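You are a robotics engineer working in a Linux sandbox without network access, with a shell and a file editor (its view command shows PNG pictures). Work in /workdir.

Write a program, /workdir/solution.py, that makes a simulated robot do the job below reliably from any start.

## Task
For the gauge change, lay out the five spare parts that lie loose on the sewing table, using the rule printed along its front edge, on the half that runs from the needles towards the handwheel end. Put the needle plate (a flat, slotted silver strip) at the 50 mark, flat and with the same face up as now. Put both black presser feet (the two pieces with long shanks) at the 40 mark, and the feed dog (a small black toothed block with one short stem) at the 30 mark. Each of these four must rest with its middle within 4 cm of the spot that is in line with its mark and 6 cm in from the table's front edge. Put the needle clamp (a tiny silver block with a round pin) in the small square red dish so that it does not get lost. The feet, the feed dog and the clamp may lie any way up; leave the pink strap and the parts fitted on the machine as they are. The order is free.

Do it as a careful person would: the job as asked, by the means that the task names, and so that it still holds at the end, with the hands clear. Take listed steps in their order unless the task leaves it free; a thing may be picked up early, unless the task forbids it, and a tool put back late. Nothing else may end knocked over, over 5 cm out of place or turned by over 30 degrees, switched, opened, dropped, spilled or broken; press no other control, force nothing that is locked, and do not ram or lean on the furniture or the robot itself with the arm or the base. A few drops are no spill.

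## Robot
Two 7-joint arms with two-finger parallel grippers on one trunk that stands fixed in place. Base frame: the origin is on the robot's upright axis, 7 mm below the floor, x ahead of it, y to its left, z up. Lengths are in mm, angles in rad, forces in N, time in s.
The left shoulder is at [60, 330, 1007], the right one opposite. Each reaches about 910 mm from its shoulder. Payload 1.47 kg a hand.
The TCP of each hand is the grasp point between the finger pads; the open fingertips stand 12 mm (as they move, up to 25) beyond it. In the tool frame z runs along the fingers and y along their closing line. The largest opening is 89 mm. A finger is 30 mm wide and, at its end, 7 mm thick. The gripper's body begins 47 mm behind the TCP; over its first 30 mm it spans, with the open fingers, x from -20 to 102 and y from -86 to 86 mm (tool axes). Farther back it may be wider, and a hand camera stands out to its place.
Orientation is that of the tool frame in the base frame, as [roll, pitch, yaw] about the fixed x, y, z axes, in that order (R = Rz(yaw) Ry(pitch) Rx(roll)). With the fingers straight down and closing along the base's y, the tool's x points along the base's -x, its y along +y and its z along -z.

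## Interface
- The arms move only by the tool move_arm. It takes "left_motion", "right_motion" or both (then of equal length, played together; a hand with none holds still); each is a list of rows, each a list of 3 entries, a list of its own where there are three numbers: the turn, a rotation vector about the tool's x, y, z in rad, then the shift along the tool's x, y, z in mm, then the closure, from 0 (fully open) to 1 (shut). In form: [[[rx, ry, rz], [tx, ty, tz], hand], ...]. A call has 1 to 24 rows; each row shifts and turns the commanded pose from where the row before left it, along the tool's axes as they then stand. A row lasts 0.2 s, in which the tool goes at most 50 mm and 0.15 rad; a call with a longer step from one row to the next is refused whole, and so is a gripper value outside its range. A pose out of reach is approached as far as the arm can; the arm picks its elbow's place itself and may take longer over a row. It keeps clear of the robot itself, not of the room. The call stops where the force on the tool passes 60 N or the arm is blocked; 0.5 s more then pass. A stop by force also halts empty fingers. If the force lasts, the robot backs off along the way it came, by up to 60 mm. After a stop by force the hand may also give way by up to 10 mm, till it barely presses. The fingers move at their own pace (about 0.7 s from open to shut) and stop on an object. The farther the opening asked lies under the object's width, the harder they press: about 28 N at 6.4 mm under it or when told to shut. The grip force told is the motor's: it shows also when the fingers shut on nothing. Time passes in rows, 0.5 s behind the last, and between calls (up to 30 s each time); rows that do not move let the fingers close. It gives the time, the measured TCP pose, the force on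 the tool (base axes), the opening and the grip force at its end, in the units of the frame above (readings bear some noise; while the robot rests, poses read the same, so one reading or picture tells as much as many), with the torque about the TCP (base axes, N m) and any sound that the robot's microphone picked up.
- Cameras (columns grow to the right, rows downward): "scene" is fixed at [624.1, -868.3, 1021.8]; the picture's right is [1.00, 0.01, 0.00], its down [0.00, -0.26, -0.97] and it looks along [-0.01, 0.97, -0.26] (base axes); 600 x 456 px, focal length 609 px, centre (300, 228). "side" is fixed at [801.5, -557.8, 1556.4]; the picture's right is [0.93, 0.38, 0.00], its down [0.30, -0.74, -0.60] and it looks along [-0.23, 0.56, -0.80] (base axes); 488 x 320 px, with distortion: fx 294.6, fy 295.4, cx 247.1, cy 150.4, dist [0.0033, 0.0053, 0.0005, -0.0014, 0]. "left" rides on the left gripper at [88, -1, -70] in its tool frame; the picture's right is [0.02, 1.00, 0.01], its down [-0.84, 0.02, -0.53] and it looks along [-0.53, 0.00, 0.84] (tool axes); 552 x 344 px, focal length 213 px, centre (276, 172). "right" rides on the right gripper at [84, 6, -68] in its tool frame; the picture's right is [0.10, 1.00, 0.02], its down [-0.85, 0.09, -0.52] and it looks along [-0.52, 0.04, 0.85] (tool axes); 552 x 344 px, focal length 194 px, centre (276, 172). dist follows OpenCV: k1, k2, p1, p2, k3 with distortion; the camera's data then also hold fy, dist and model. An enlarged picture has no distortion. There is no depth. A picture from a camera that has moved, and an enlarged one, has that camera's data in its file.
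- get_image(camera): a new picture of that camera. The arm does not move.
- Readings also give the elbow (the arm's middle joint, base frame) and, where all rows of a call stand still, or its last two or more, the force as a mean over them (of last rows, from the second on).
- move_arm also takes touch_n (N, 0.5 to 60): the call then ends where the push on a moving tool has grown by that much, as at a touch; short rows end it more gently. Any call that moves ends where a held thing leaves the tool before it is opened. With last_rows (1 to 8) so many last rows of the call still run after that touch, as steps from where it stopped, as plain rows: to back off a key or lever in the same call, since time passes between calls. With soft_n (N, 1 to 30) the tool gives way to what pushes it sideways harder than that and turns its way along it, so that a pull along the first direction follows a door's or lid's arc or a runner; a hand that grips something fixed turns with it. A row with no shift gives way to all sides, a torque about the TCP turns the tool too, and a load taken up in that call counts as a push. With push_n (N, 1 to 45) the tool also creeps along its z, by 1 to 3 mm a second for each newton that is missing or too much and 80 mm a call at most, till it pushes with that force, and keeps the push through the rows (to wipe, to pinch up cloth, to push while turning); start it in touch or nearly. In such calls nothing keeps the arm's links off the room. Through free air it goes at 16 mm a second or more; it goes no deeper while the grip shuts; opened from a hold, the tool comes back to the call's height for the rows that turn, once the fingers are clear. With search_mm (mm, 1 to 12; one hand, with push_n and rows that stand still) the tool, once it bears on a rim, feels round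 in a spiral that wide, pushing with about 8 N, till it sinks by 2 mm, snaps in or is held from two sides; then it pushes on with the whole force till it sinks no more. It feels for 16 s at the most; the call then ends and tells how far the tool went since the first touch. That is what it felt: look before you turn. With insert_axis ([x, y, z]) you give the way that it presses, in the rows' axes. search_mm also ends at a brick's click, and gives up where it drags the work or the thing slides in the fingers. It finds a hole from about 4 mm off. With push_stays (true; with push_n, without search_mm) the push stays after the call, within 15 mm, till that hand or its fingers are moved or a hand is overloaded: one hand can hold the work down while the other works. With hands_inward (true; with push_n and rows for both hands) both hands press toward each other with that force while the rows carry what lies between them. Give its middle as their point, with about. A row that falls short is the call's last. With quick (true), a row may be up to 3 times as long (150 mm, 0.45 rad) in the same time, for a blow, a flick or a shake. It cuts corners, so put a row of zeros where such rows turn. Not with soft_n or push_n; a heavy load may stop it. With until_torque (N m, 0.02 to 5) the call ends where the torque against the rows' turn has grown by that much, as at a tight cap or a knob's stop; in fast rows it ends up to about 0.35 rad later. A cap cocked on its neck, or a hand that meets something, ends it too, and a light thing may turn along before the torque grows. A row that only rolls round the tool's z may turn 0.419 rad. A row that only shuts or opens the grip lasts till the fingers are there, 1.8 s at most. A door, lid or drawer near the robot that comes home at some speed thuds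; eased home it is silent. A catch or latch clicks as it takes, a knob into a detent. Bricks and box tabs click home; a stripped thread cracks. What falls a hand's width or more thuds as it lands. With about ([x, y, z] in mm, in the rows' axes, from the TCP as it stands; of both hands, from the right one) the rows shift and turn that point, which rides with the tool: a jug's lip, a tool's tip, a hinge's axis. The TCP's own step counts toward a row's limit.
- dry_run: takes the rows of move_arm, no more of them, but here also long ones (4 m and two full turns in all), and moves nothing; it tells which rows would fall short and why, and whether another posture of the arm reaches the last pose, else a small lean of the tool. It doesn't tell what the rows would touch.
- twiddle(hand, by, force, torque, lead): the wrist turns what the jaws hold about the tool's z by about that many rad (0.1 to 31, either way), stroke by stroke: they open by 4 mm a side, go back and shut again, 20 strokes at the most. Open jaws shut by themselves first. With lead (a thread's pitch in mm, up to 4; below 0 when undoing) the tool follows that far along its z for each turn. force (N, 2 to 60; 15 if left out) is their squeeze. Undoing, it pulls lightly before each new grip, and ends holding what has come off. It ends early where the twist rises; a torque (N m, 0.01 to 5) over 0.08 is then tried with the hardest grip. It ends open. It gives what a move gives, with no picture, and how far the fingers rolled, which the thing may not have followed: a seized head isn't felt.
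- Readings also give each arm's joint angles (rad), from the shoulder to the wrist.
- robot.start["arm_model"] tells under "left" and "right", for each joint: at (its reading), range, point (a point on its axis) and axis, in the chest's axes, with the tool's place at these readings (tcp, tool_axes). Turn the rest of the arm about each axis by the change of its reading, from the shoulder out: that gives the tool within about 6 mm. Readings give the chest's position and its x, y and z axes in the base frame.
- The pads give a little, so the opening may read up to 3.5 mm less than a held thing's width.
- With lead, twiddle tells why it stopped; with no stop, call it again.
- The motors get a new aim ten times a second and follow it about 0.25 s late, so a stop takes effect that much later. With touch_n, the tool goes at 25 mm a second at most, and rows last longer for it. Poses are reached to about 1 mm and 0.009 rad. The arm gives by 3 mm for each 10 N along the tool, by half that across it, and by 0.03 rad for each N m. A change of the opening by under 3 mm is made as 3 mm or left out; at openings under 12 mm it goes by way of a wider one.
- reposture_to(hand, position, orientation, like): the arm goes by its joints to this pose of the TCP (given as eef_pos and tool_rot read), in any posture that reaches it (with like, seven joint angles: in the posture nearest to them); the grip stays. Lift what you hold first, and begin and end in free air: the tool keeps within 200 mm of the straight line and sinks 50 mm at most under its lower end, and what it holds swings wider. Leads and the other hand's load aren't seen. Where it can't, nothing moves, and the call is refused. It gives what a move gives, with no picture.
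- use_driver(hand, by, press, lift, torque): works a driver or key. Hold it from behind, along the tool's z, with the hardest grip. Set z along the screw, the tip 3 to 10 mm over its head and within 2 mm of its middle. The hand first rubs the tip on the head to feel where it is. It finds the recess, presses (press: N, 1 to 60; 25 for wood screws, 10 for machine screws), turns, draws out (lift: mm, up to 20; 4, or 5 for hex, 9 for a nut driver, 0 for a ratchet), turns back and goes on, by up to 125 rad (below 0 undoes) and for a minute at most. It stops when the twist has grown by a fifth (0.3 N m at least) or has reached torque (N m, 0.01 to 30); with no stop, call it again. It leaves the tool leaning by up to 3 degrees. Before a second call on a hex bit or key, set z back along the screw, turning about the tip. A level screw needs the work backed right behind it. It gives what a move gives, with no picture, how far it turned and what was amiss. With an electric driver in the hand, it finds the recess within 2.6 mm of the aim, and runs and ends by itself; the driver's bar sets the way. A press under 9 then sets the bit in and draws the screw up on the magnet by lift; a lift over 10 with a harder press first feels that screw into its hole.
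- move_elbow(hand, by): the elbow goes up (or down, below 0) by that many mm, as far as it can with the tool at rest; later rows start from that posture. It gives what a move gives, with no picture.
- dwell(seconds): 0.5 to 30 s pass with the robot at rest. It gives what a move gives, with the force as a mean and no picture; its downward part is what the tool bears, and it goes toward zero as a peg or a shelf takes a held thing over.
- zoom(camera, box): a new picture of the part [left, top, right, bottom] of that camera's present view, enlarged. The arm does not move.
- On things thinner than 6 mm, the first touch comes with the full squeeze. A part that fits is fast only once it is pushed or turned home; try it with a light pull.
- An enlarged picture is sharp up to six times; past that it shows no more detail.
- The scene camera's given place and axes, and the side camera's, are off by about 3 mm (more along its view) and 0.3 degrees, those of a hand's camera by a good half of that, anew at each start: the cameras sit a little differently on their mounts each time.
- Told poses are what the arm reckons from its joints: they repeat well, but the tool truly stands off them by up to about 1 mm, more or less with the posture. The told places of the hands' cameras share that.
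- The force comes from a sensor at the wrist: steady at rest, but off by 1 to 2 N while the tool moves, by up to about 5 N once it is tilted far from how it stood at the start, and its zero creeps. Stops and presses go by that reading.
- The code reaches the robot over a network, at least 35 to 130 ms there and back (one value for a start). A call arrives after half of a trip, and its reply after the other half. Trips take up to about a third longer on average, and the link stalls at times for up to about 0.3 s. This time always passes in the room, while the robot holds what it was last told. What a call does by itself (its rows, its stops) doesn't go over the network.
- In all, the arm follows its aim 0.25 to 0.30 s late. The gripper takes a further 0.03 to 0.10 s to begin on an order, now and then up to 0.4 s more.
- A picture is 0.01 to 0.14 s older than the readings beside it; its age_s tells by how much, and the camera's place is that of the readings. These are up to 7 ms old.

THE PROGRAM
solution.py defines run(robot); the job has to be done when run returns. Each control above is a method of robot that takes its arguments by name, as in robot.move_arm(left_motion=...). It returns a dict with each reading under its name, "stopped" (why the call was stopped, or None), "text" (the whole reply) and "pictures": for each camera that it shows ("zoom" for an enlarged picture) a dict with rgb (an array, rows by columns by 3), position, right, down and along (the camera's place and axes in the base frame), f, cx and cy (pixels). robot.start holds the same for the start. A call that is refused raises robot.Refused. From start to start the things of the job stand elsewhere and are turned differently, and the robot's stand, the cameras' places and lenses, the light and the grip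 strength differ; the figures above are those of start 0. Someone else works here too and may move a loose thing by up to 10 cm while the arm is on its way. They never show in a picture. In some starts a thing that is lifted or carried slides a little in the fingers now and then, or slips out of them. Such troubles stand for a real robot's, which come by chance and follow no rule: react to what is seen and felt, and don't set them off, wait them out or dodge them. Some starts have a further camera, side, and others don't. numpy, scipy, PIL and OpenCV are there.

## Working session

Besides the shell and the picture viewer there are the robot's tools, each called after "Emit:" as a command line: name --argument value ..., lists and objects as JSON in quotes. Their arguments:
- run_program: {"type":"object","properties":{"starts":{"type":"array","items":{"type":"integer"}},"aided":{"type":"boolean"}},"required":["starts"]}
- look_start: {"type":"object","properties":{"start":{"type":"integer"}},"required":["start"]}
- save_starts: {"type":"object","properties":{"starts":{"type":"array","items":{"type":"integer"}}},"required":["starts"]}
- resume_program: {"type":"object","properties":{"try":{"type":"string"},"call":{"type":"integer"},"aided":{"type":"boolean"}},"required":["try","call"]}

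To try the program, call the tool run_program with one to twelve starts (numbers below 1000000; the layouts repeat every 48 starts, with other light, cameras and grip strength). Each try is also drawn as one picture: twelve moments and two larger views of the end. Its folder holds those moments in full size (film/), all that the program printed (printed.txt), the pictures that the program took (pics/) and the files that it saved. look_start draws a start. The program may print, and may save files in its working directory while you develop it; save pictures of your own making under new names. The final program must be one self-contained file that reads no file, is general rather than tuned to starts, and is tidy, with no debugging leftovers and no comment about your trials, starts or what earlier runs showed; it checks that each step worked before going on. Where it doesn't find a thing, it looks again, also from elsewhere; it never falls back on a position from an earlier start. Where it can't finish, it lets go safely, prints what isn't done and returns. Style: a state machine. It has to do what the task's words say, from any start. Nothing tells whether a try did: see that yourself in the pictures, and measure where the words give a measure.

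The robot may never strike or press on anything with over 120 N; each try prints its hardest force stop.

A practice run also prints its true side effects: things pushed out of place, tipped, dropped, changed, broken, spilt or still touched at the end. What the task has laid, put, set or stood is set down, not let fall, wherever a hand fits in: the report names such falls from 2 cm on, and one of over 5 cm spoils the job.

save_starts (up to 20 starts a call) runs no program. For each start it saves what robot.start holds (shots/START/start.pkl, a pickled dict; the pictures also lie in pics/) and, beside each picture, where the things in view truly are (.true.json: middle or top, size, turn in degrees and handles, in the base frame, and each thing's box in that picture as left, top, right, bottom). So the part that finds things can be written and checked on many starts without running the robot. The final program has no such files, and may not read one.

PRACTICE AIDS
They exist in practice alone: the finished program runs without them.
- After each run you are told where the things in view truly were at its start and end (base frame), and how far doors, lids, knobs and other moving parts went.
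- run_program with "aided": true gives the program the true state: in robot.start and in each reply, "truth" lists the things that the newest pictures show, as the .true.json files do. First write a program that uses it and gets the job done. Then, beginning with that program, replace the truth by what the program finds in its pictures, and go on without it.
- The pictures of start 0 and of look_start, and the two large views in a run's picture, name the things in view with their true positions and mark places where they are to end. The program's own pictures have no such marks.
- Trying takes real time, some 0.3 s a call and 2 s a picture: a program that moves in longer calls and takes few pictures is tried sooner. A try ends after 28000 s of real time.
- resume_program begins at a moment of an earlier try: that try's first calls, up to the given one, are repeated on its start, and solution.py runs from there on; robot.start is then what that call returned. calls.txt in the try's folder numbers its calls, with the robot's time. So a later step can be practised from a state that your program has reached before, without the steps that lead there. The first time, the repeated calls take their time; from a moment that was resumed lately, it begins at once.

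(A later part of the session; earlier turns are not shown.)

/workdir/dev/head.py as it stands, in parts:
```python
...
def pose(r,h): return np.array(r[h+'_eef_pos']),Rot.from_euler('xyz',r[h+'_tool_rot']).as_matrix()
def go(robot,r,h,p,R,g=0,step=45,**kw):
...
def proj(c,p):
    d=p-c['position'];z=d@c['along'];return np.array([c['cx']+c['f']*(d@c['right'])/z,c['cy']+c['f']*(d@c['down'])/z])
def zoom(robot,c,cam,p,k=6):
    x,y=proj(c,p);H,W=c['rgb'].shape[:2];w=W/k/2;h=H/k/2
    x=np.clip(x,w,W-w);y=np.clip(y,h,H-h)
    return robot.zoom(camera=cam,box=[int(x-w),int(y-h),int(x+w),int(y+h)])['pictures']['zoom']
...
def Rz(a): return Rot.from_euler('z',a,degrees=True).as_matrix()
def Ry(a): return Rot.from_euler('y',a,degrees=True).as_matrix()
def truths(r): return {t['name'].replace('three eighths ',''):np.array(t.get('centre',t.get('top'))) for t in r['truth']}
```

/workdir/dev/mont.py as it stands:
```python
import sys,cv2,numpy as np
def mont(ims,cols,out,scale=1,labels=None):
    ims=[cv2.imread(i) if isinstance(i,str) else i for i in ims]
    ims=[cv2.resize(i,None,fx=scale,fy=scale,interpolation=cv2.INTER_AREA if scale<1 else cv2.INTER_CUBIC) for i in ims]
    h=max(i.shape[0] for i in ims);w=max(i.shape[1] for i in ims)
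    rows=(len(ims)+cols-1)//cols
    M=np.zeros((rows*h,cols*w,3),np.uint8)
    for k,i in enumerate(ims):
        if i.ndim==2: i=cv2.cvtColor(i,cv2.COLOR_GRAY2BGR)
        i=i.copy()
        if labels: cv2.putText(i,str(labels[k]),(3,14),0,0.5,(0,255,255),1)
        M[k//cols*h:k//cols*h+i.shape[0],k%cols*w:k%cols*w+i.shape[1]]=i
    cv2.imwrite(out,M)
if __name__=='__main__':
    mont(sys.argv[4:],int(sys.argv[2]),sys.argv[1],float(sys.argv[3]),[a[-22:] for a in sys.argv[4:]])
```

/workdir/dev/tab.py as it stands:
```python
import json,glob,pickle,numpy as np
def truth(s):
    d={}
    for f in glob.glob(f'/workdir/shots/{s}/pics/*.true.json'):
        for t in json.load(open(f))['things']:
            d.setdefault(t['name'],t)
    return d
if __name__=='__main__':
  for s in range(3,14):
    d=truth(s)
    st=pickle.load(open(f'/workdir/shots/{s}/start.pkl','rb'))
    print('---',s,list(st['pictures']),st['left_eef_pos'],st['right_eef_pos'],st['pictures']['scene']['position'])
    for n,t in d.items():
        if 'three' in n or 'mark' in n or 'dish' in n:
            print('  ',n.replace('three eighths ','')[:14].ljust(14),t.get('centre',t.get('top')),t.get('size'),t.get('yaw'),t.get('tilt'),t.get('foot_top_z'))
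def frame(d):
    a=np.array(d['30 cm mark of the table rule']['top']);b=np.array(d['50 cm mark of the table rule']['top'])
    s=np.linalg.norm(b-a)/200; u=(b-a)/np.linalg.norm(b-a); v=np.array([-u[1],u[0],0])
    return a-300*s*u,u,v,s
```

Emit:
run_program --starts '[0]' --aided true

```text
start 0: the program ran to its end; ended at 59 s after 57 calls; force stops 0; side effects: none; picture: runs/004_start0/film.png
truly, at the start (base frame, mm): three eighths needle plate middle [712.0, -92.0, 726.0], turned 81.0 degrees; 50 cm mark of the table rule top [689.0, -346.0, 724.0], turned -93.0 degrees; three eighths outer presser foot middle [748.0, -18.0, 732.0], turned -91.0 degrees; 40 cm mark of the table rule top [694.0, -252.0, 724.0], turned -93.0 degrees; three eighths inner presser foot middle [728.0, -16.0, 739.0], turned -95.0 degrees; three eighths feed dog middle [723.0, 52.0, 728.0], turned -86.0 degrees; 30 cm mark of the table rule top [699.0, -158.0, 724.0], turned -93.0 degrees; three eighths needle clamp middle [754.0, 81.0, 727.0], turned -27.0 degrees; screw dish top [730.0, 410.0, 728.0], turned -49.0 degrees; bobbin winder lever middle [836.0, -218.0, 938.0], turned to 0.0 degrees (shut 0.0, open 25.0); reverse lever middle [792.0, -244.0, 789.0], turned to -0.0 degrees (shut 0.0, open 24.0); handwheel middle [836.0, -289.0, 875.0], turned to 0.0 degrees (shut 0.0, open 360.0); winder spindle middle [841.0, -193.0, 936.0], turned to 0.0 degrees (shut 0.0, open 360.0); thread take-up link middle [818.0, 96.0, 901.0], turned to 0.0 degrees (shut 0.0, open 52.0); right tension knob middle [799.0, 110.0, 838.0], turned to 0.0 degrees (shut -120.0, open 120.0); stitch length dial middle [781.0, -155.0, 772.0], turned to 0.0 degrees (shut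 -192.0, open 135.0)
truly, at the end (base frame, mm): three eighths needle plate middle [712.0, -92.0, 726.0], turned 81.0 degrees; 50 cm mark of the table rule top [689.0, -346.0, 724.0], turned -93.0 degrees; three eighths outer presser foot middle [748.0, -18.0, 732.0], turned -91.0 degrees; 40 cm mark of the table rule top [694.0, -252.0, 724.0], turned -93.0 degrees; three eighths inner presser foot middle [728.0, -16.0, 739.0], turned -95.0 degrees; three eighths feed dog middle [723.0, 52.0, 728.0], turned -86.0 degrees; 30 cm mark of the table rule top [699.0, -158.0, 724.0], turned -93.0 degrees; screw dish top [730.0, 410.0, 728.0], turned -49.0 degrees; reverse lever middle [792.0, -244.0, 789.0], turned to -0.0 degrees (shut 0.0, open 24.0); speed knob middle [823.0, -410.0, 747.0], turned to 0.0 degrees (shut -70.0, open 70.0); power switch middle [825.0, -471.0, 761.0], turned to -13.0 degrees (shut -13.0, open 13.0); handwheel middle [836.0, -289.0, 875.0], turned to 0.0 degrees (shut 0.0, open 360.0); stitch length dial middle [781.0, -155.0, 772.0], turned to 0.0 degrees (shut -192.0, open 135.0); bobbin winder lever middle [836.0, -218.0, 938.0], turned to 0.0 degrees (shut 0.0, open 25.0); winder spindle middle [841.0, -193.0, 936.0], turned to 0.0 degrees (shut 0.0, open 360.0); three eighths presser foot sole middle [724.0, -15.0, 737.0], turned to 27.0 degrees (shut -4.0, open 27.0)
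truly, parts that move: bobbin winder lever turns from 0 (shut) to 25 (open) degrees: 0 at the start, 0 to 0 on the way, 0 at the end; reverse lever turns from 0 (shut) to 24 (open) degrees: -0 at the start, -0 to -0 on the way, -0 at the end; handwheel turns from 0 (shut) to 360 (open) degrees: 0 at the start, 0 to 0 on the way, 0 at the end; winder spindle turns from 0 (shut) to 360 (open) degrees: 0 at the start, 0 to 0 on the way, 0 at the end; thread take-up link turns from 0 (shut) to 52 (open) degrees: 0 at the start, 0 to 0 on the way, 0 at the end; right tension knob turns from -120 (shut) to 120 (open) degrees: 0 at the start, 0 to 0 on the way, 0 at the end; stitch length dial turns from -192 (shut) to 135 (open) degrees: 0 at the start, 0 to 0 on the way, 0 at the end; three eighths presser foot sole turns from -4 (shut) to 27 (open) degrees: 27 at the start, 27 to 27 on the way, 27 at the end
46.  724.] 0 [689.8, -345.9, 736.7] [0.0, 0.0, 0.3] 88.8 0.0 stopped in row 17 (right hand): the force on the tool changed by as much as was asked; the commanded pose now lies on the row's line, as far along as the tool got
[689.8, -345.9, 736.7] [-0.1, -0.4, 0.3]
[ 689. -346.  764.] 0 [688.9, -345.9, 763.4] [-0.2, -0.1, 0.1] 88.8 0.0 None
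[ 689. -346.  764.] 0.5 [688.9, -346.0, 763.3] [-0.1, -0.2, 0.0] 44.4 0.1 None
[ 689. -346.  764.] 0.5 [689.2, -345.9, 764.3] [0.0, -0.2, -0.2] 44.4 0.0 None
[ 689. -346.  724.] 0.5 [689.2, -346.2, 748.0] [-0.3, -0.4, 0.3] 44.4 0.1 stopped in row 11 (right hand): the force on the tool changed by as much as was asked; the commanded pose now lies on the row's line, as far along as the tool got
[689.3, -346.1, 748.0] [-0.2, -0.4, 0.3]
[ 689. -346.  764.] 0.5 [688.6, -346.1, 764.3] [-0.1, 0.1, 0.2] 44.4 0.1 None
[ 689. -346.  764.] 0.75 [688.5, -346.1, 764.2] [-0.3, -0.1, 0.0] 22.3 0.0 None
[ 689. -346.  764.] 0.75 [689.5, -345.4, 763.5] [-0.2, -0.1, 0.1] 22.3 0.1 None
[ 689. -346.  724.] 0.75 [688.9, -345.7, 749.5] [0.2, -0.2, 0.3] 22.3 0.1 stopped in row 9 (right hand): the force on the tool changed by as much as was asked; the commanded pose now lies on the row's line, as far along as the tool got
[688.9, -345.7, 749.5] [0.0, -0.2, 0.3]
[ 689. -346.  764.] 0.75 [689.4, -346.3, 763.9] [0.4, 0.0, -0.1] 22.3 0.1 None
[ 689. -346.  764.] 1 [689.4, -346.2, 764.0] [0.4, -0.1, 0.2] 0.0 20.9 None
[ 689. -346.  764.] 1 [688.4, -345.9, 764.0] [-0.2, -0.2, -0.2] 0.0 21.4 None
[ 689. -346.  724.] 1 [688.5, -345.4, 748.7] [-0.4, -0.1, 0.8] 0.0 21.1 stopped in row 10 (right hand): the force on the tool changed by as much as was asked; the commanded pose now lies on the row's line, as far along as the tool got
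[688.5, -345.4, 748.7] [-0.3, -0.5, 0.2]
[ 689. -346.  764.] 1 [689.1, -346.3, 764.2] [0.3, 0.3, 0.2] 0.0 21.0 None
[ 659. -346.  764.] 0 [678.1, -345.5, 764.5] [0.1, -0.3, 0.1] 88.8 0.0 None
[ 659. -346.  764.] 0 [677.6, -346.0, 764.7] [0.0, -0.1, 0.0] 88.8 0.1 None
[ 659. -346.  764.] 0.5 [677.6, -345.9, 764.6] [0.1, -0.1, 0.2] 43.9 0.1 None
[ 659. -346.  764.] 0.5 [677.6, -345.9, 764.6] [-0.1, -0.2, 0.0] 43.9 0.0 None
[ 659. -346.  764.] 0.75 [677.6, -345.9, 764.6] [-0.1, -0.1, -0.1] 22.1 0.0 None
[ 659. -346.  764.] 0.75 [677.6, -345.9, 764.6] [0.1, -0.1, -0.1] 22.1 0.1 None
[ 659. -346.  764.] 1 [677.6, -345.9, 764.6] [0.1, -0.3, -0.1] 0.0 22.7 None
[ 659. -346.  764.] 1 [677.6, -345.9, 764.6] [0.1, -0.1, -0.2] 0.0 22.1 None
```

```bash
cd /workdir; d=runs/004_start0; head -14 $d/printed.txt; ls $d/pics/*.png | tr '\n' ' '; python3 dev/mont.py /tmp/m.png 3 1 $(ls $d/pics/*.png | tail -n +5 | head -6); python3 dev/mont.py /tmp/m2.png 3 1 $(ls $d/pics/*scene.png | tail -n +2)  $(ls $d/pics/*zoom.png | tail -n 1)  $(ls $d/pics/*right.png | tail -n 1)
```

```text
[728. -16. 794.] 0 [716.8, -25.1, 799.9] [0.2, -0.4, 0.1] 88.8 0.0 None
[728. -16. 764.] 0 [717.0, -25.5, 796.7] [0.0, 0.1, 0.0] 88.8 0.1 None
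[728. -16. 794.] 0 [716.5, -25.2, 796.6] [-0.2, -0.3, -0.2] 88.8 0.1 None
[728. -16. 764.] 0 [718.5, -23.7, 787.2] [0.2, -0.3, 0.1] 88.8 0.1 None
[728. -16. 794.] 0 [718.4, -22.1, 789.0] [-0.2, -0.3, 0.1] 88.8 0.2 None
[728. -16. 764.] 0 [717.7, -22.6, 783.8] [0.0, -0.2, -0.2] 88.8 0.1 None
[718.  -15.5 786.3] 0 [719.1, -16.5, 787.1] [0.2, -0.5, 0.1] 88.8 0.0 None
[718.  -15.5 756.3] 0 [717.3, -14.3, 757.9] [-0.2, 0.2, 0.5] 88.8 0.1 None
[668. -16. 839.] 0 [668.4, -16.5, 836.5] [-0.3, -0.6, -0.1] 88.8 0.2 None
[ 659. -346.  824.] 0 [660.1, -344.6, 824.3] [-0.1, -0.3, 0.3] 88.8 0.2 None
[ 689. -346.  764.] 0 [688.4, -347.6, 764.7] [-0.1, -0.2, 0.1] 88.8 0.1 None
[ 689. -346.  764.] 0 [688.1, -346.3, 764.3] [-0.1, -0.1, 0.0] 88.8 0.0 None
[ 689. -346.  724.] 0 [689.8, -345.9, 736.7] [0.0, 0.0, 0.3] 88.8 0.0 stopped in row 17 (right hand): the force on the tool changed by as much as was asked; the commanded pose now lies on the row's line, as far along as the tool got
[689.8, -345.9, 736.7] [-0.1, -0.4, 0.3]
runs/004_start0/pics/000_left.png runs/004_start0/pics/000_right.png runs/004_start0/pics/000_scene.png runs/004_start0/pics/000_side.png runs/004_start0/pics/001_zoom.png runs/004_start0/pics/005_right.png runs/004_start0/pics/006_zoom.png runs/004_start0/pics/009_right.png runs/004_start0/pics/010_zoom.png runs/004_start0/pics/014_right.png runs/004_start0/pics/015_zoom.png runs/004_start0/pics/018_right.png runs/004_start0/pics/019_zoom.png runs/004_start0/pics/028_zoom.png runs/004_start0/pics/029_scene.png runs/004_start0/pics/036_zoom.png runs/004_start0/pics/043_zoom.png runs/004_start0/pics/050_zoom.png runs/004_start0/pics/055_scene.png runs/004_start0/pics/058_scene.png runs/004_start0/pics/061_scene.png runs/004_start0/pics/064_scene.png runs/004_start0/pics/065_right.png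 
```

View /tmp/m.png

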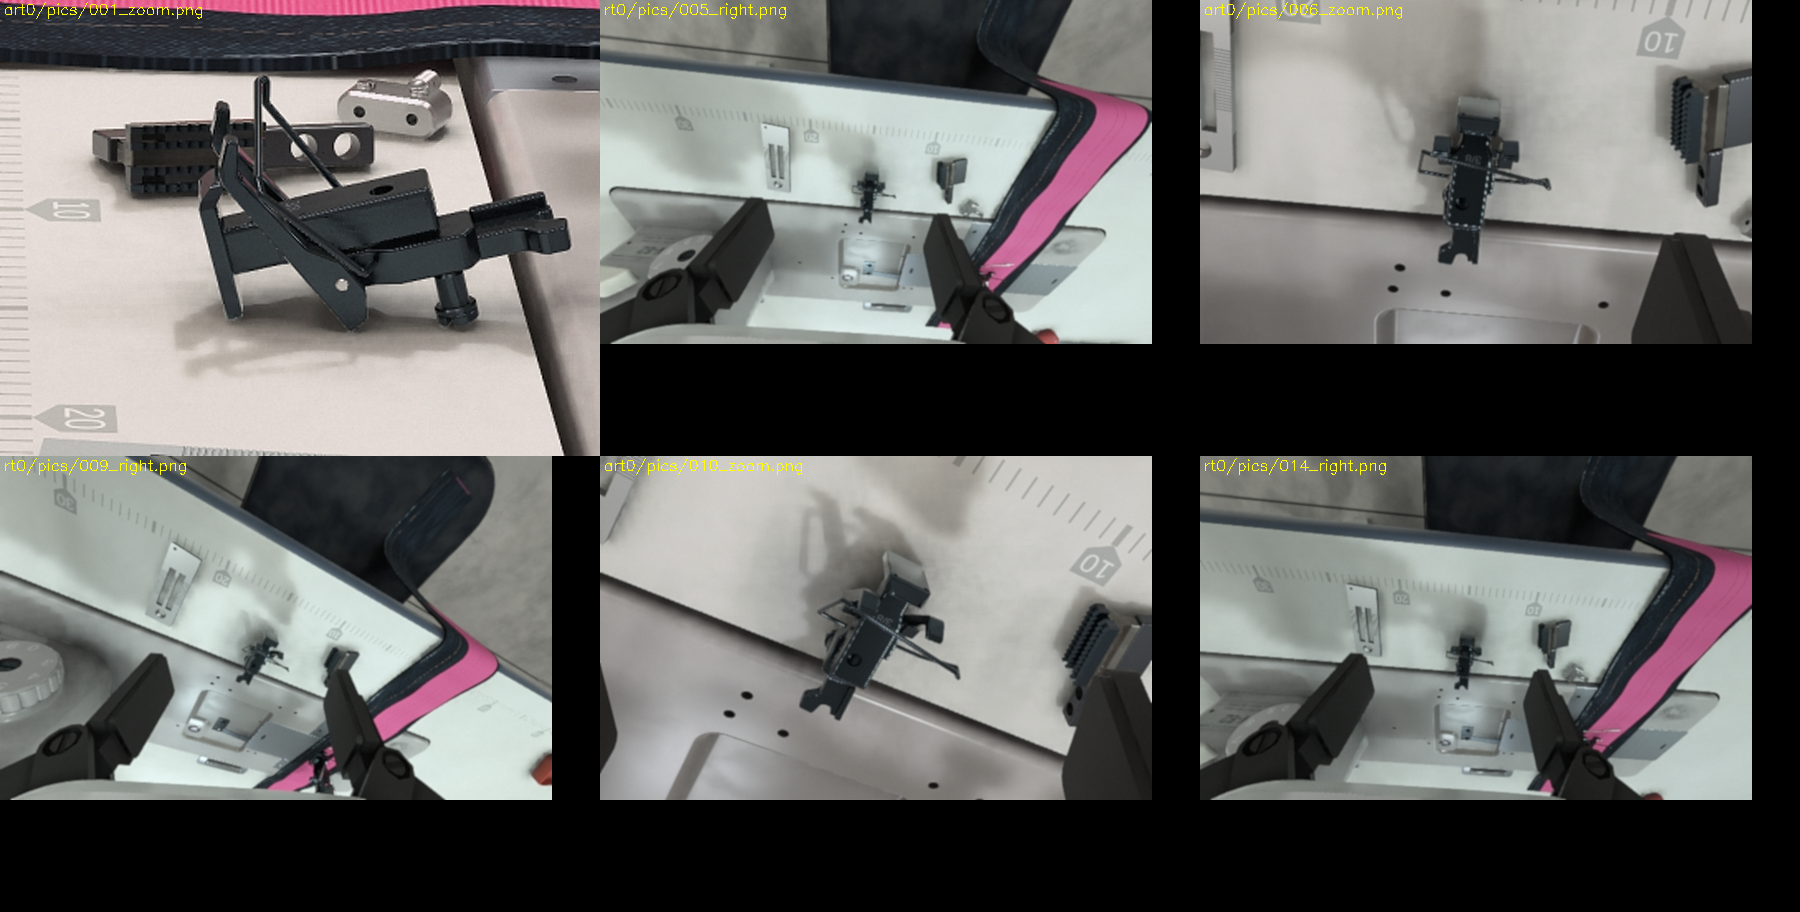

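View /tmp/m2.png

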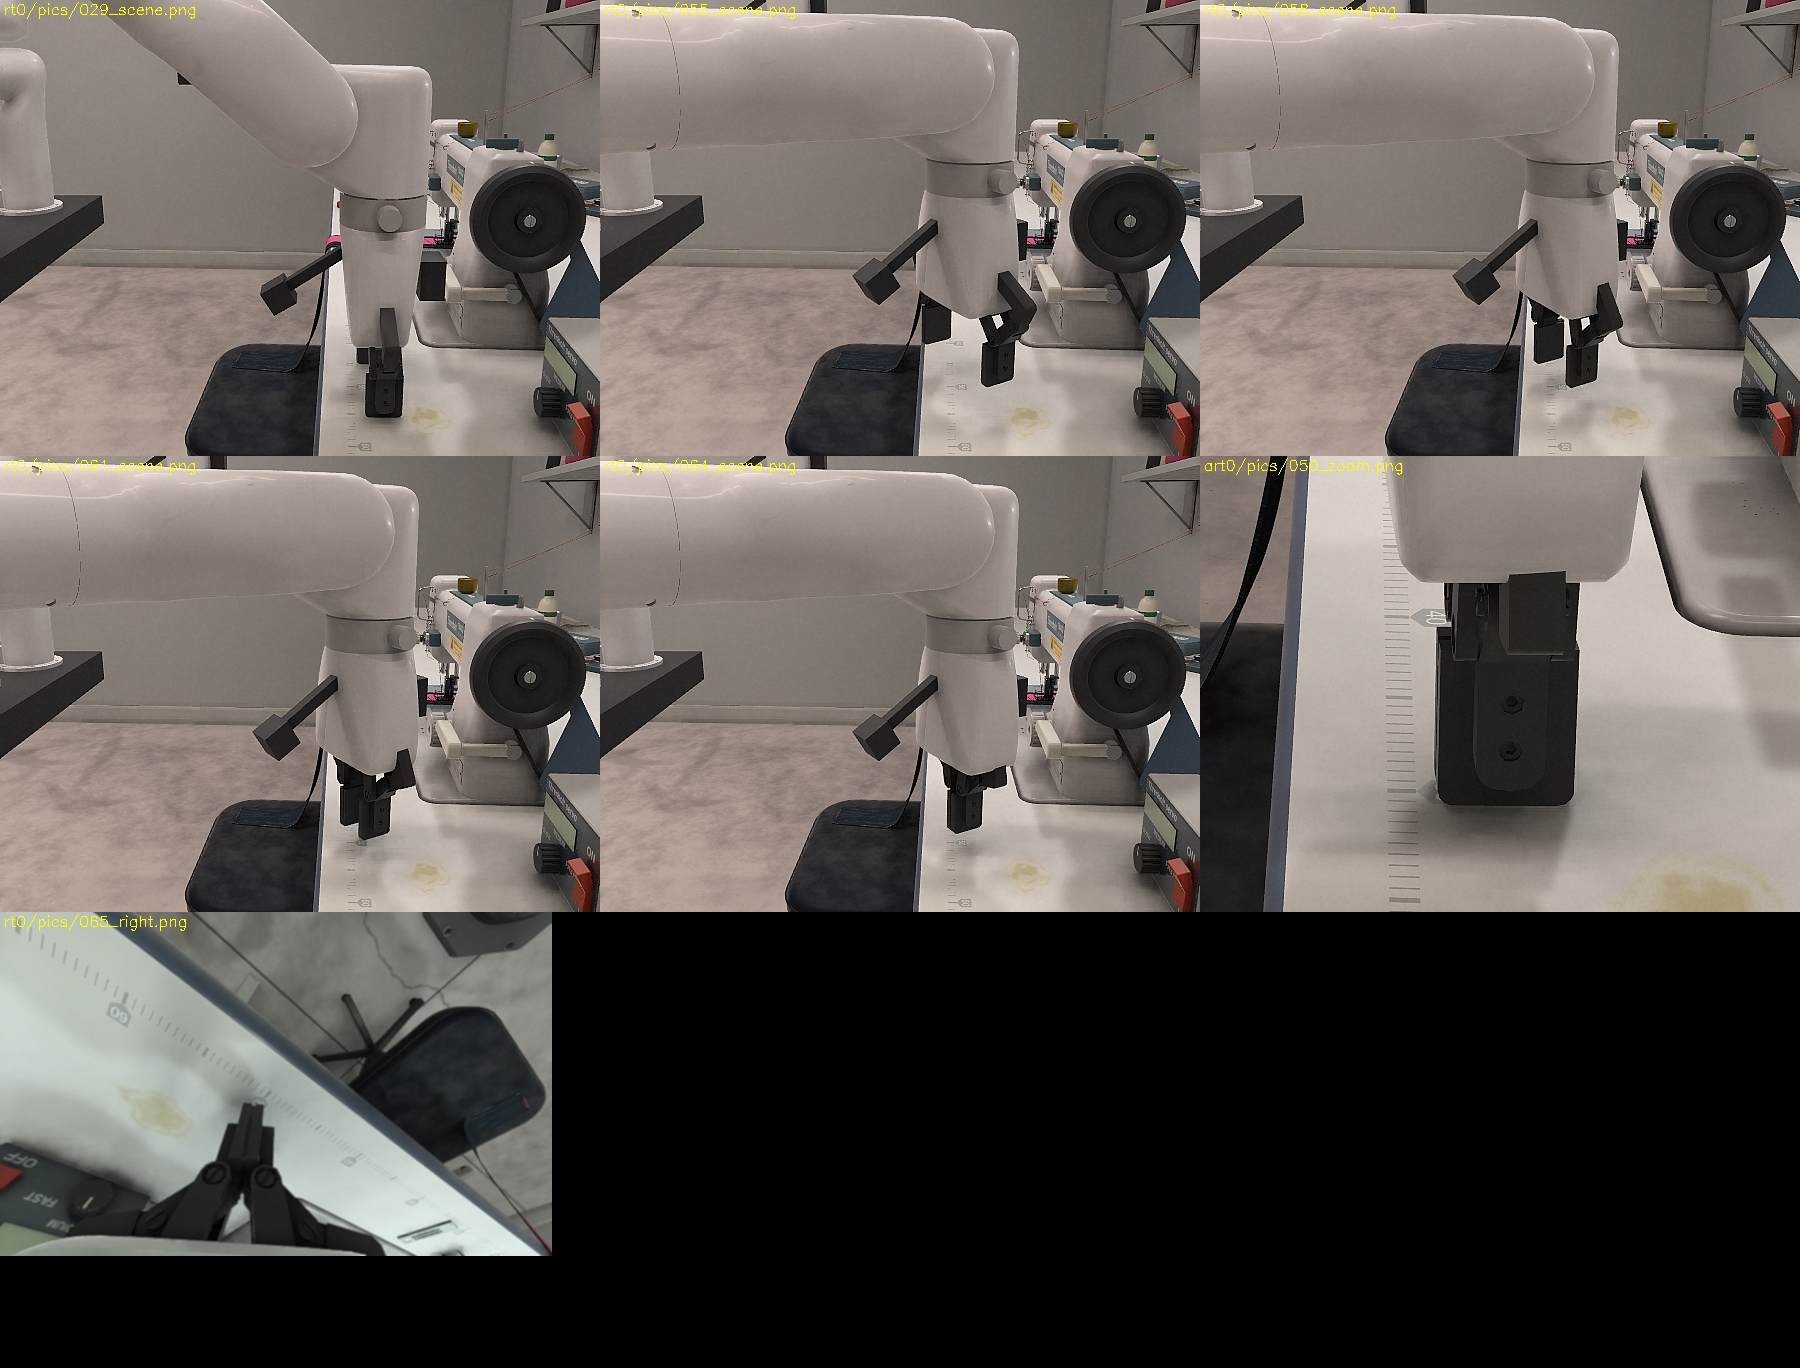

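```bash
cd /workdir; cp dev/head.py solution.py; cat >> solution.py <<'E'
def show(r):
    for t in r['truth']:
        if 'three' in t['name'] and 'foot' in t['name']: print('    ',t['name'][14:],t['centre'],t.get('yaw'),t.get('tilt'),t.get('now'))
def run(robot):
    r=robot.start;T=truths(r);h='right'
    f=(T['inner presser foot']+T['outer presser foot'])/2; sc=robot.start['pictures']['scene']
    g40=T['40 cm mark of the table rule'];z=g40[2]
    u=T['50 cm mark of the table rule']-T['30 cm mark of the table rule'];u/=np.linalg.norm(u)
    yaw=np.degrees(np.arctan2(u[0],-u[1]))
    R=Rz(yaw)@Ry(-15)@D
    def at(p,hh): return np.array([p[0],p[1],z+hh+3])-R[:,2]*25.5
    def look(p):
        x,y=proj(sc,p);q=robot.zoom(camera='scene',box=[int(x-50),int(y-38),int(x+50),int(y+38)]);show(q)
        q=robot.zoom(camera=h,box=[184,130,368,245]);show(q)
    r=go(robot,r,h,at(f,70)+[-40,0,0],R,0.45)
    r=go(robot,r,h,at(f,40),R,0.45)
    r=go(robot,r,h,at(f,2),R,0.45,step=5,touch_n=3)
    look(f)
    r=go(robot,r,h,pose(r,h)[0],R,1)
    r=go(robot,r,h,pose(r,h)[0],R,1)
    look(f)
    r=go(robot,r,h,at(f,12),R,1,step=3)
    look(f)
    r=go(robot,r,h,at(g40,12),R,1,step=20)
    look(g40+[0,0,20])
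    r=go(robot,r,h,at(g40,35),R,1,step=10)
    look(g40+[0,0,40])
    r=go(robot,r,h,at(g40,0),R,1,step=3,touch_n=2)
    look(g40+[0,0,15])
    r=go(robot,r,h,pose(r,h)[0],R,0.5)
    r=go(robot,r,h,at(g40,50),R,0.5,step=10)
    look(g40+[0,0,15])
E
```

```text
(no output)
```

Emit:
run_program --starts '[0]' --aided true

```text
start 0: the program ran to its end; ended at 23 s after 25 calls; force stops 0; side effects: none; picture: runs/005_start0/film.png
truly, at the start (base frame, mm): three eighths needle plate middle [712.0, -92.0, 726.0], turned 81.0 degrees; 50 cm mark of the table rule top [689.0, -346.0, 724.0], turned -93.0 degrees; three eighths outer presser foot middle [748.0, -18.0, 732.0], turned -91.0 degrees; 40 cm mark of the table rule top [694.0, -252.0, 724.0], turned -93.0 degrees; three eighths inner presser foot middle [728.0, -16.0, 739.0], turned -95.0 degrees; three eighths feed dog middle [723.0, 52.0, 728.0], turned -86.0 degrees; 30 cm mark of the table rule top [699.0, -158.0, 724.0], turned -93.0 degrees; three eighths needle clamp middle [754.0, 81.0, 727.0], turned -27.0 degrees; screw dish top [730.0, 410.0, 728.0], turned -49.0 degrees; bobbin winder lever middle [836.0, -218.0, 938.0], turned to 0.0 degrees (shut 0.0, open 25.0); reverse lever middle [792.0, -244.0, 789.0], turned to -0.0 degrees (shut 0.0, open 24.0); handwheel middle [836.0, -289.0, 875.0], turned to 0.0 degrees (shut 0.0, open 360.0); winder spindle middle [841.0, -193.0, 936.0], turned to 0.0 degrees (shut 0.0, open 360.0); thread take-up link middle [818.0, 96.0, 901.0], turned to 0.0 degrees (shut 0.0, open 52.0); right tension knob middle [799.0, 110.0, 838.0], turned to 0.0 degrees (shut -120.0, open 120.0); stitch length dial middle [781.0, -155.0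, 772.0], turned to 0.0 degrees (shut -192.0, open 135.0)
truly, at the end (base frame, mm): three eighths needle plate middle [708.0, -164.0, 726.0], turned 128.0 degrees; 50 cm mark of the table rule top [689.0, -346.0, 724.0], turned -93.0 degrees; three eighths outer presser foot middle [706.0, -253.0, 732.0], turned -86.0 degrees; 40 cm mark of the table rule top [694.0, -252.0, 724.0], turned -93.0 degrees; three eighths inner presser foot middle [667.0, -250.0, 732.0], turned -90.0 degrees; three eighths feed dog middle [723.0, 52.0, 728.0], turned -86.0 degrees; 30 cm mark of the table rule top [699.0, -158.0, 724.0], turned -93.0 degrees; three eighths needle clamp middle [754.0, 81.0, 727.0], turned -27.0 degrees; screw dish top [730.0, 410.0, 728.0], turned -49.0 degrees; three eighths presser foot sole middle [683.0, -253.0, 737.0], turned to 27.0 degrees (shut -4.0, open 27.0); reverse lever middle [792.0, -244.0, 789.0], turned to -0.0 degrees (shut 0.0, open 24.0); stitch length dial middle [781.0, -155.0, 772.0], turned to 0.0 degrees (shut -192.0, open 135.0); handwheel middle [836.0, -289.0, 875.0], turned to 0.0 degrees (shut 0.0, open 360.0); bobbin winder lever middle [836.0, -218.0, 938.0], turned to 0.0 degrees (shut 0.0, open 25.0); winder spindle middle [841.0, -193.0, 936.0], turned to 0.0 degrees (shut 0.0, open 360.0); speed knob middle [823.0, -410.0, 747.0], turned to 0.0 degrees (shut -70.0, open 70.0)
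truly, parts that move: bobbin winder lever turns from 0 (shut) to 25 (open) degrees: 0 at the start, 0 to 0 on the way, 0 at the end; reverse lever turns from 0 (shut) to 24 (open) degrees: -0 at the start, -0 to -0 on the way, -0 at the end; handwheel turns from 0 (shut) to 360 (open) degrees: 0 at the start, 0 to 0 on the way, 0 at the end; winder spindle turns from 0 (shut) to 360 (open) degrees: 0 at the start, 0 to 0 on the way, 0 at the end; thread take-up link turns from 0 (shut) to 52 (open) degrees: 0 at the start, 0 to 0 on the way, 0 at the end; right tension knob turns from -120 (shut) to 120 (open) degrees: 0 at the start, 0 to 0 on the way, 0 at the end; stitch length dial turns from -192 (shut) to 135 (open) degrees: 0 at the start, 0 to 0 on the way, 0 at the end; three eighths presser foot sole turns from -4 (shut) to 27 (open) degrees: 27 at the start, 26.9 to 27 on the way, 27 at the end
 -19.0, 737.0] None None 27.0
[731.4 -16.6 763.6] 1 [731.6, -18.2, 762.4] [0.0, -0.1, -0.1] 31.6 25.9 None
     outer presser foot [749.0, -18.0, 734.0] -85.0 76 None
     inner presser foot [728.0, -19.0, 740.0] -90.0 70 None
     presser foot sole [725.0, -19.0, 739.0] None None 27.0
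     outer presser foot [749.0, -18.0, 734.0] -85.0 76 None
     inner presser foot [728.0, -19.0, 740.0] -90.0 69 None
     presser foot sole [725.0, -19.0, 739.0] None None 27.0
[ 687.4 -251.6  763.6] 1 [686.6, -248.9, 763.5] [0.0, 0.2, -0.3] 31.6 25.9 None
     outer presser foot [705.0, -249.0, 735.0] -85.0 76 None
     inner presser foot [674.0, -250.0, 739.0] -91.0 75 None
     presser foot sole [681.0, -250.0, 740.0] None None 27.0
     outer presser foot [705.0, -250.0, 735.0] -85.0 76 None
     inner presser foot [674.0, -250.0, 739.0] -91.0 75 None
     presser foot sole [681.0, -250.0, 740.0] None None 27.0
[ 687.4 -251.6  786.6] 1 [687.0, -251.9, 786.6] [-0.2, -0.1, -0.2] 31.2 26.1 None
     outer presser foot [705.0, -253.0, 758.0] -85.0 76 None
     inner presser foot [668.0, -250.0, 732.0] -90.0 101 None
     presser foot sole [682.0, -253.0, 763.0] None None 27.0
     outer presser foot [705.0, -253.0, 758.0] -85.0 76 None
     inner presser foot [668.0, -250.0, 732.0] -90.0 101 None
     presser foot sole [682.0, -253.0, 763.0] None None 27.0
[ 687.4 -251.6  751.6] 1 [688.0, -252.4, 761.0] [-0.1, 0.2, 0.6] 31.2 25.0 stopped in row 11 (right hand): the force on the tool changed by as much as was asked; the commanded pose now lies on the row's line, as far along as the tool got
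     outer presser foot [706.0, -252.0, 732.0] -85.0 76 None
     inner presser foot [667.0, -250.0, 732.0] -90.0 101 None
     presser foot sole [682.0, -253.0, 738.0] None None 26.9
     outer presser foot [706.0, -252.0, 732.0] -85.0 76 None
     inner presser foot [667.0, -250.0, 732.0] -90.0 101 None
     presser foot sole [682.0, -253.0, 738.0] None None 26.9
[ 688.  -252.4  761. ] 0.5 [688.0, -252.4, 761.0] [-0.2, 0.2, 0.0] 44.9 0.1 None
[ 687.4 -251.6  801.6] 0.5 [687.8, -251.4, 801.3] [-0.1, -0.2, 0.0] 44.9 0.0 None
     outer presser foot [706.0, -253.0, 732.0] -86.0 76 None
     inner presser foot [667.0, -250.0, 732.0] -90.0 101 None
     presser foot sole [683.0, -253.0, 737.0] None None 27.0
     outer presser foot [706.0, -253.0, 732.0] -86.0 76 None
     inner presser foot [667.0, -250.0, 732.0] -90.0 101 None
     presser foot sole [683.0, -253.0, 737.0] None None 27.0
```

```bash
cd /workdir; d=$(ls -d runs/* | tail -1); cat $d/printed.txt | uniq | head -30; python3 dev/mont.py /tmp/m.png 4 0.75 $d/pics/*zoom.png
```

```text
[691.4 -16.6 821.6] 0.45 [691.6, -17.0, 822.3] [0.0, 0.0, 0.0] 48.8 0.0 None
[731.4 -16.6 791.6] 0.45 [731.2, -17.0, 789.9] [-0.4, 0.0, 0.1] 48.8 0.1 None
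[731.4 -16.6 753.6] 0.45 [732.9, -19.0, 759.6] [0.4, 0.1, 0.1] 48.8 0.1 None
     outer presser foot [748.0, -18.0, 732.0] -91.0 76 None
     inner presser foot [728.0, -16.0, 739.0] -95.0 75 None
     presser foot sole [724.0, -15.0, 737.0] None None 27.0
     outer presser foot [748.0, -18.0, 732.0] -91.0 76 None
     inner presser foot [728.0, -16.0, 739.0] -95.0 75 None
     presser foot sole [724.0, -15.0, 737.0] None None 27.0
[732.9 -19.  759.6] 1 [732.2, -18.3, 760.7] [-0.3, -0.4, 2.2] 31.6 26.4 None
[732.2 -18.3 760.7] 1 [732.1, -18.3, 760.8] [-0.2, -0.2, 2.5] 31.6 26.4 None
     outer presser foot [750.0, -18.0, 732.0] -85.0 76 None
     inner presser foot [729.0, -20.0, 739.0] -91.0 76 None
     presser foot sole [726.0, -19.0, 737.0] None None 27.0
     outer presser foot [750.0, -18.0, 732.0] -85.0 76 None
     inner presser foot [729.0, -20.0, 739.0] -91.0 76 None
     presser foot sole [726.0, -19.0, 737.0] None None 27.0
[731.4 -16.6 763.6] 1 [731.6, -18.2, 762.4] [0.0, -0.1, -0.1] 31.6 25.9 None
     outer presser foot [749.0, -18.0, 734.0] -85.0 76 None
     inner presser foot [728.0, -19.0, 740.0] -90.0 70 None
     presser foot sole [725.0, -19.0, 739.0] None None 27.0
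     outer presser foot [749.0, -18.0, 734.0] -85.0 76 None
     inner presser foot [728.0, -19.0, 740.0] -90.0 69 None
     presser foot sole [725.0, -19.0, 739.0] None None 27.0
[ 687.4 -251.6  763.6] 1 [686.6, -248.9, 763.5] [0.0, 0.2, -0.3] 31.6 25.9 None
     outer presser foot [705.0, -249.0, 735.0] -85.0 76 None
     inner presser foot [674.0, -250.0, 739.0] -91.0 75 None
     presser foot sole [681.0, -250.0, 740.0] None None 27.0
     outer presser foot [705.0, -250.0, 735.0] -85.0 76 None
     inner presser foot [674.0, -250.0, 739.0] -91.0 75 None
```

View /tmp/m.png

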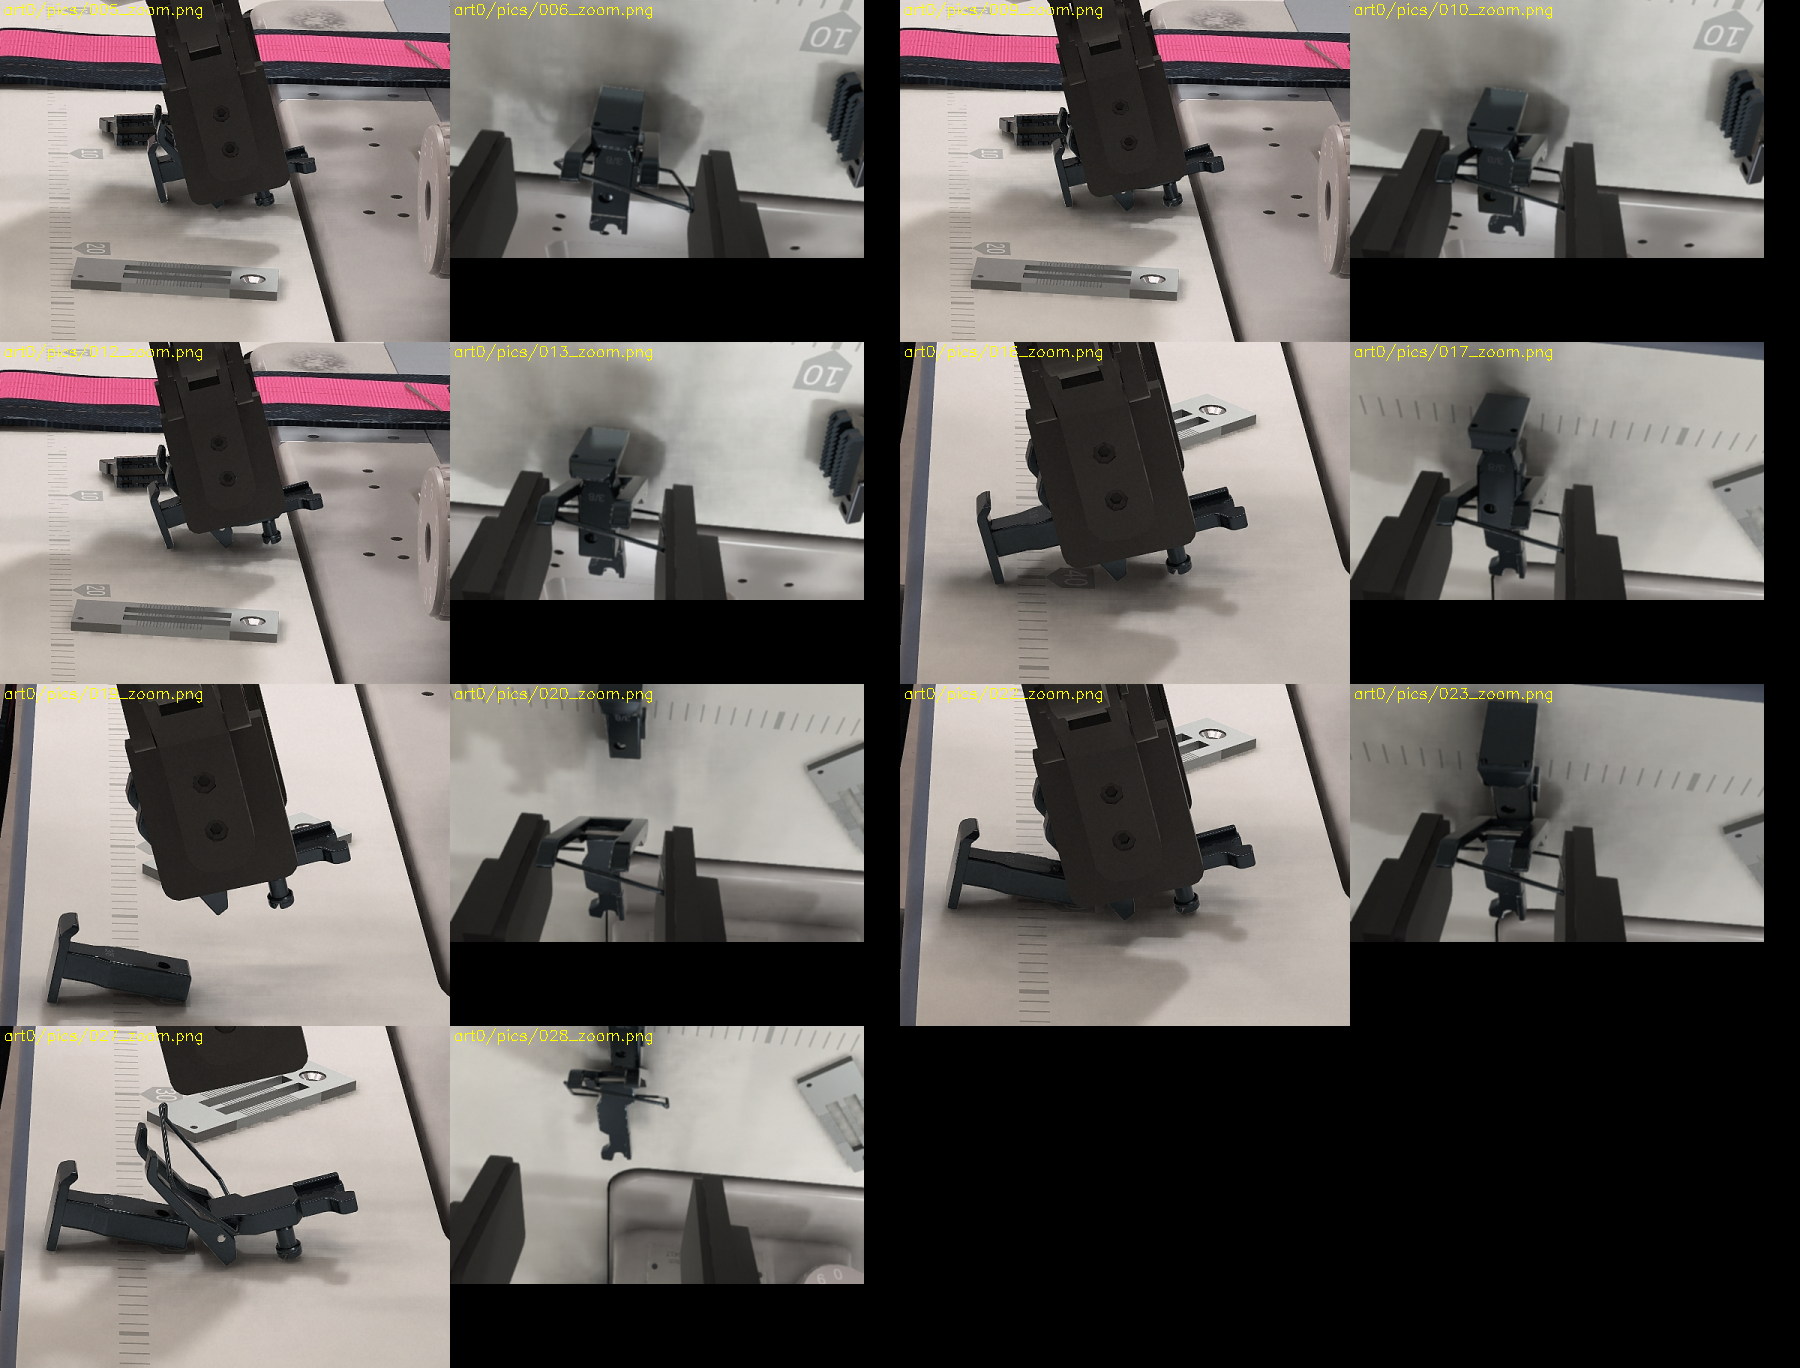

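```bash
cd /workdir; cat > dev/orth.py <<'E'
import sys; sys.path.insert(0,'/workdir/dev')
from tab import *; from mont import mont
import cv2
def proj(c,p):
    d=p-np.array(c['position']);z=d@c['along'];return np.stack([c['cx']+c['f']*(d@c['right'])/z,c['cy']+c.get('fy',c['f'])*(d@c['down'])/z],-1)
def load(s): return pickle.load(open(f'/workdir/shots/{s}/start.pkl','rb'))
E
python3 - <<'E'
import sys; sys.path.insert(0,'/workdir/dev')
from orth import *
ims=[]
for s in range(36):
    o,u,v,k=frame(truth(s)); c=load(s)['pictures']['side']
    U,V=np.meshgrid(np.arange(-600,600,3.),np.arange(400,-100,-3.))
    m=proj(c,o+k*(U[...,None]*u+V[...,None]*v)).astype(np.float32)
    ims.append(cv2.remap(c['rgb'][...,::-1].copy(),m[...,0],m[...,1],1))
mont(ims,4,'/tmp/m.png',1,list(range(36)))
B=[(-42,100,78,200,95,240),(-42,50,120,230,0,240),(50,270,112,200,115,260),(262,455,76,220,15,240),(505,680,120,300,0,110)]
ims=[]
import itertools
for s,cam in [(0,'scene'),(1,'scene'),(6,'scene'),(4,'scene'),(2,'scene'),(26,'left')]:
    o,u,v,k=frame(truth(s)); c=load(s)['pictures'][cam]; im=c['rgb'][...,::-1].copy()
    for b in B:
        P=np.array(list(itertools.product(b[:2],b[2:4],b[4:])))
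        q=proj(c,o+k*(P@np.array([u,v,[0,0,1]])))
        for i in range(8):
            for j in range(i):
                if (P[i]!=P[j]).sum()==1: cv2.line(im,tuple(map(int,q[i])),tuple(map(int,q[j])),(0,255,0),1)
    ims.append(im)
mont(ims,3,'/tmp/m2.png')
E
```

```text
(no output)
```

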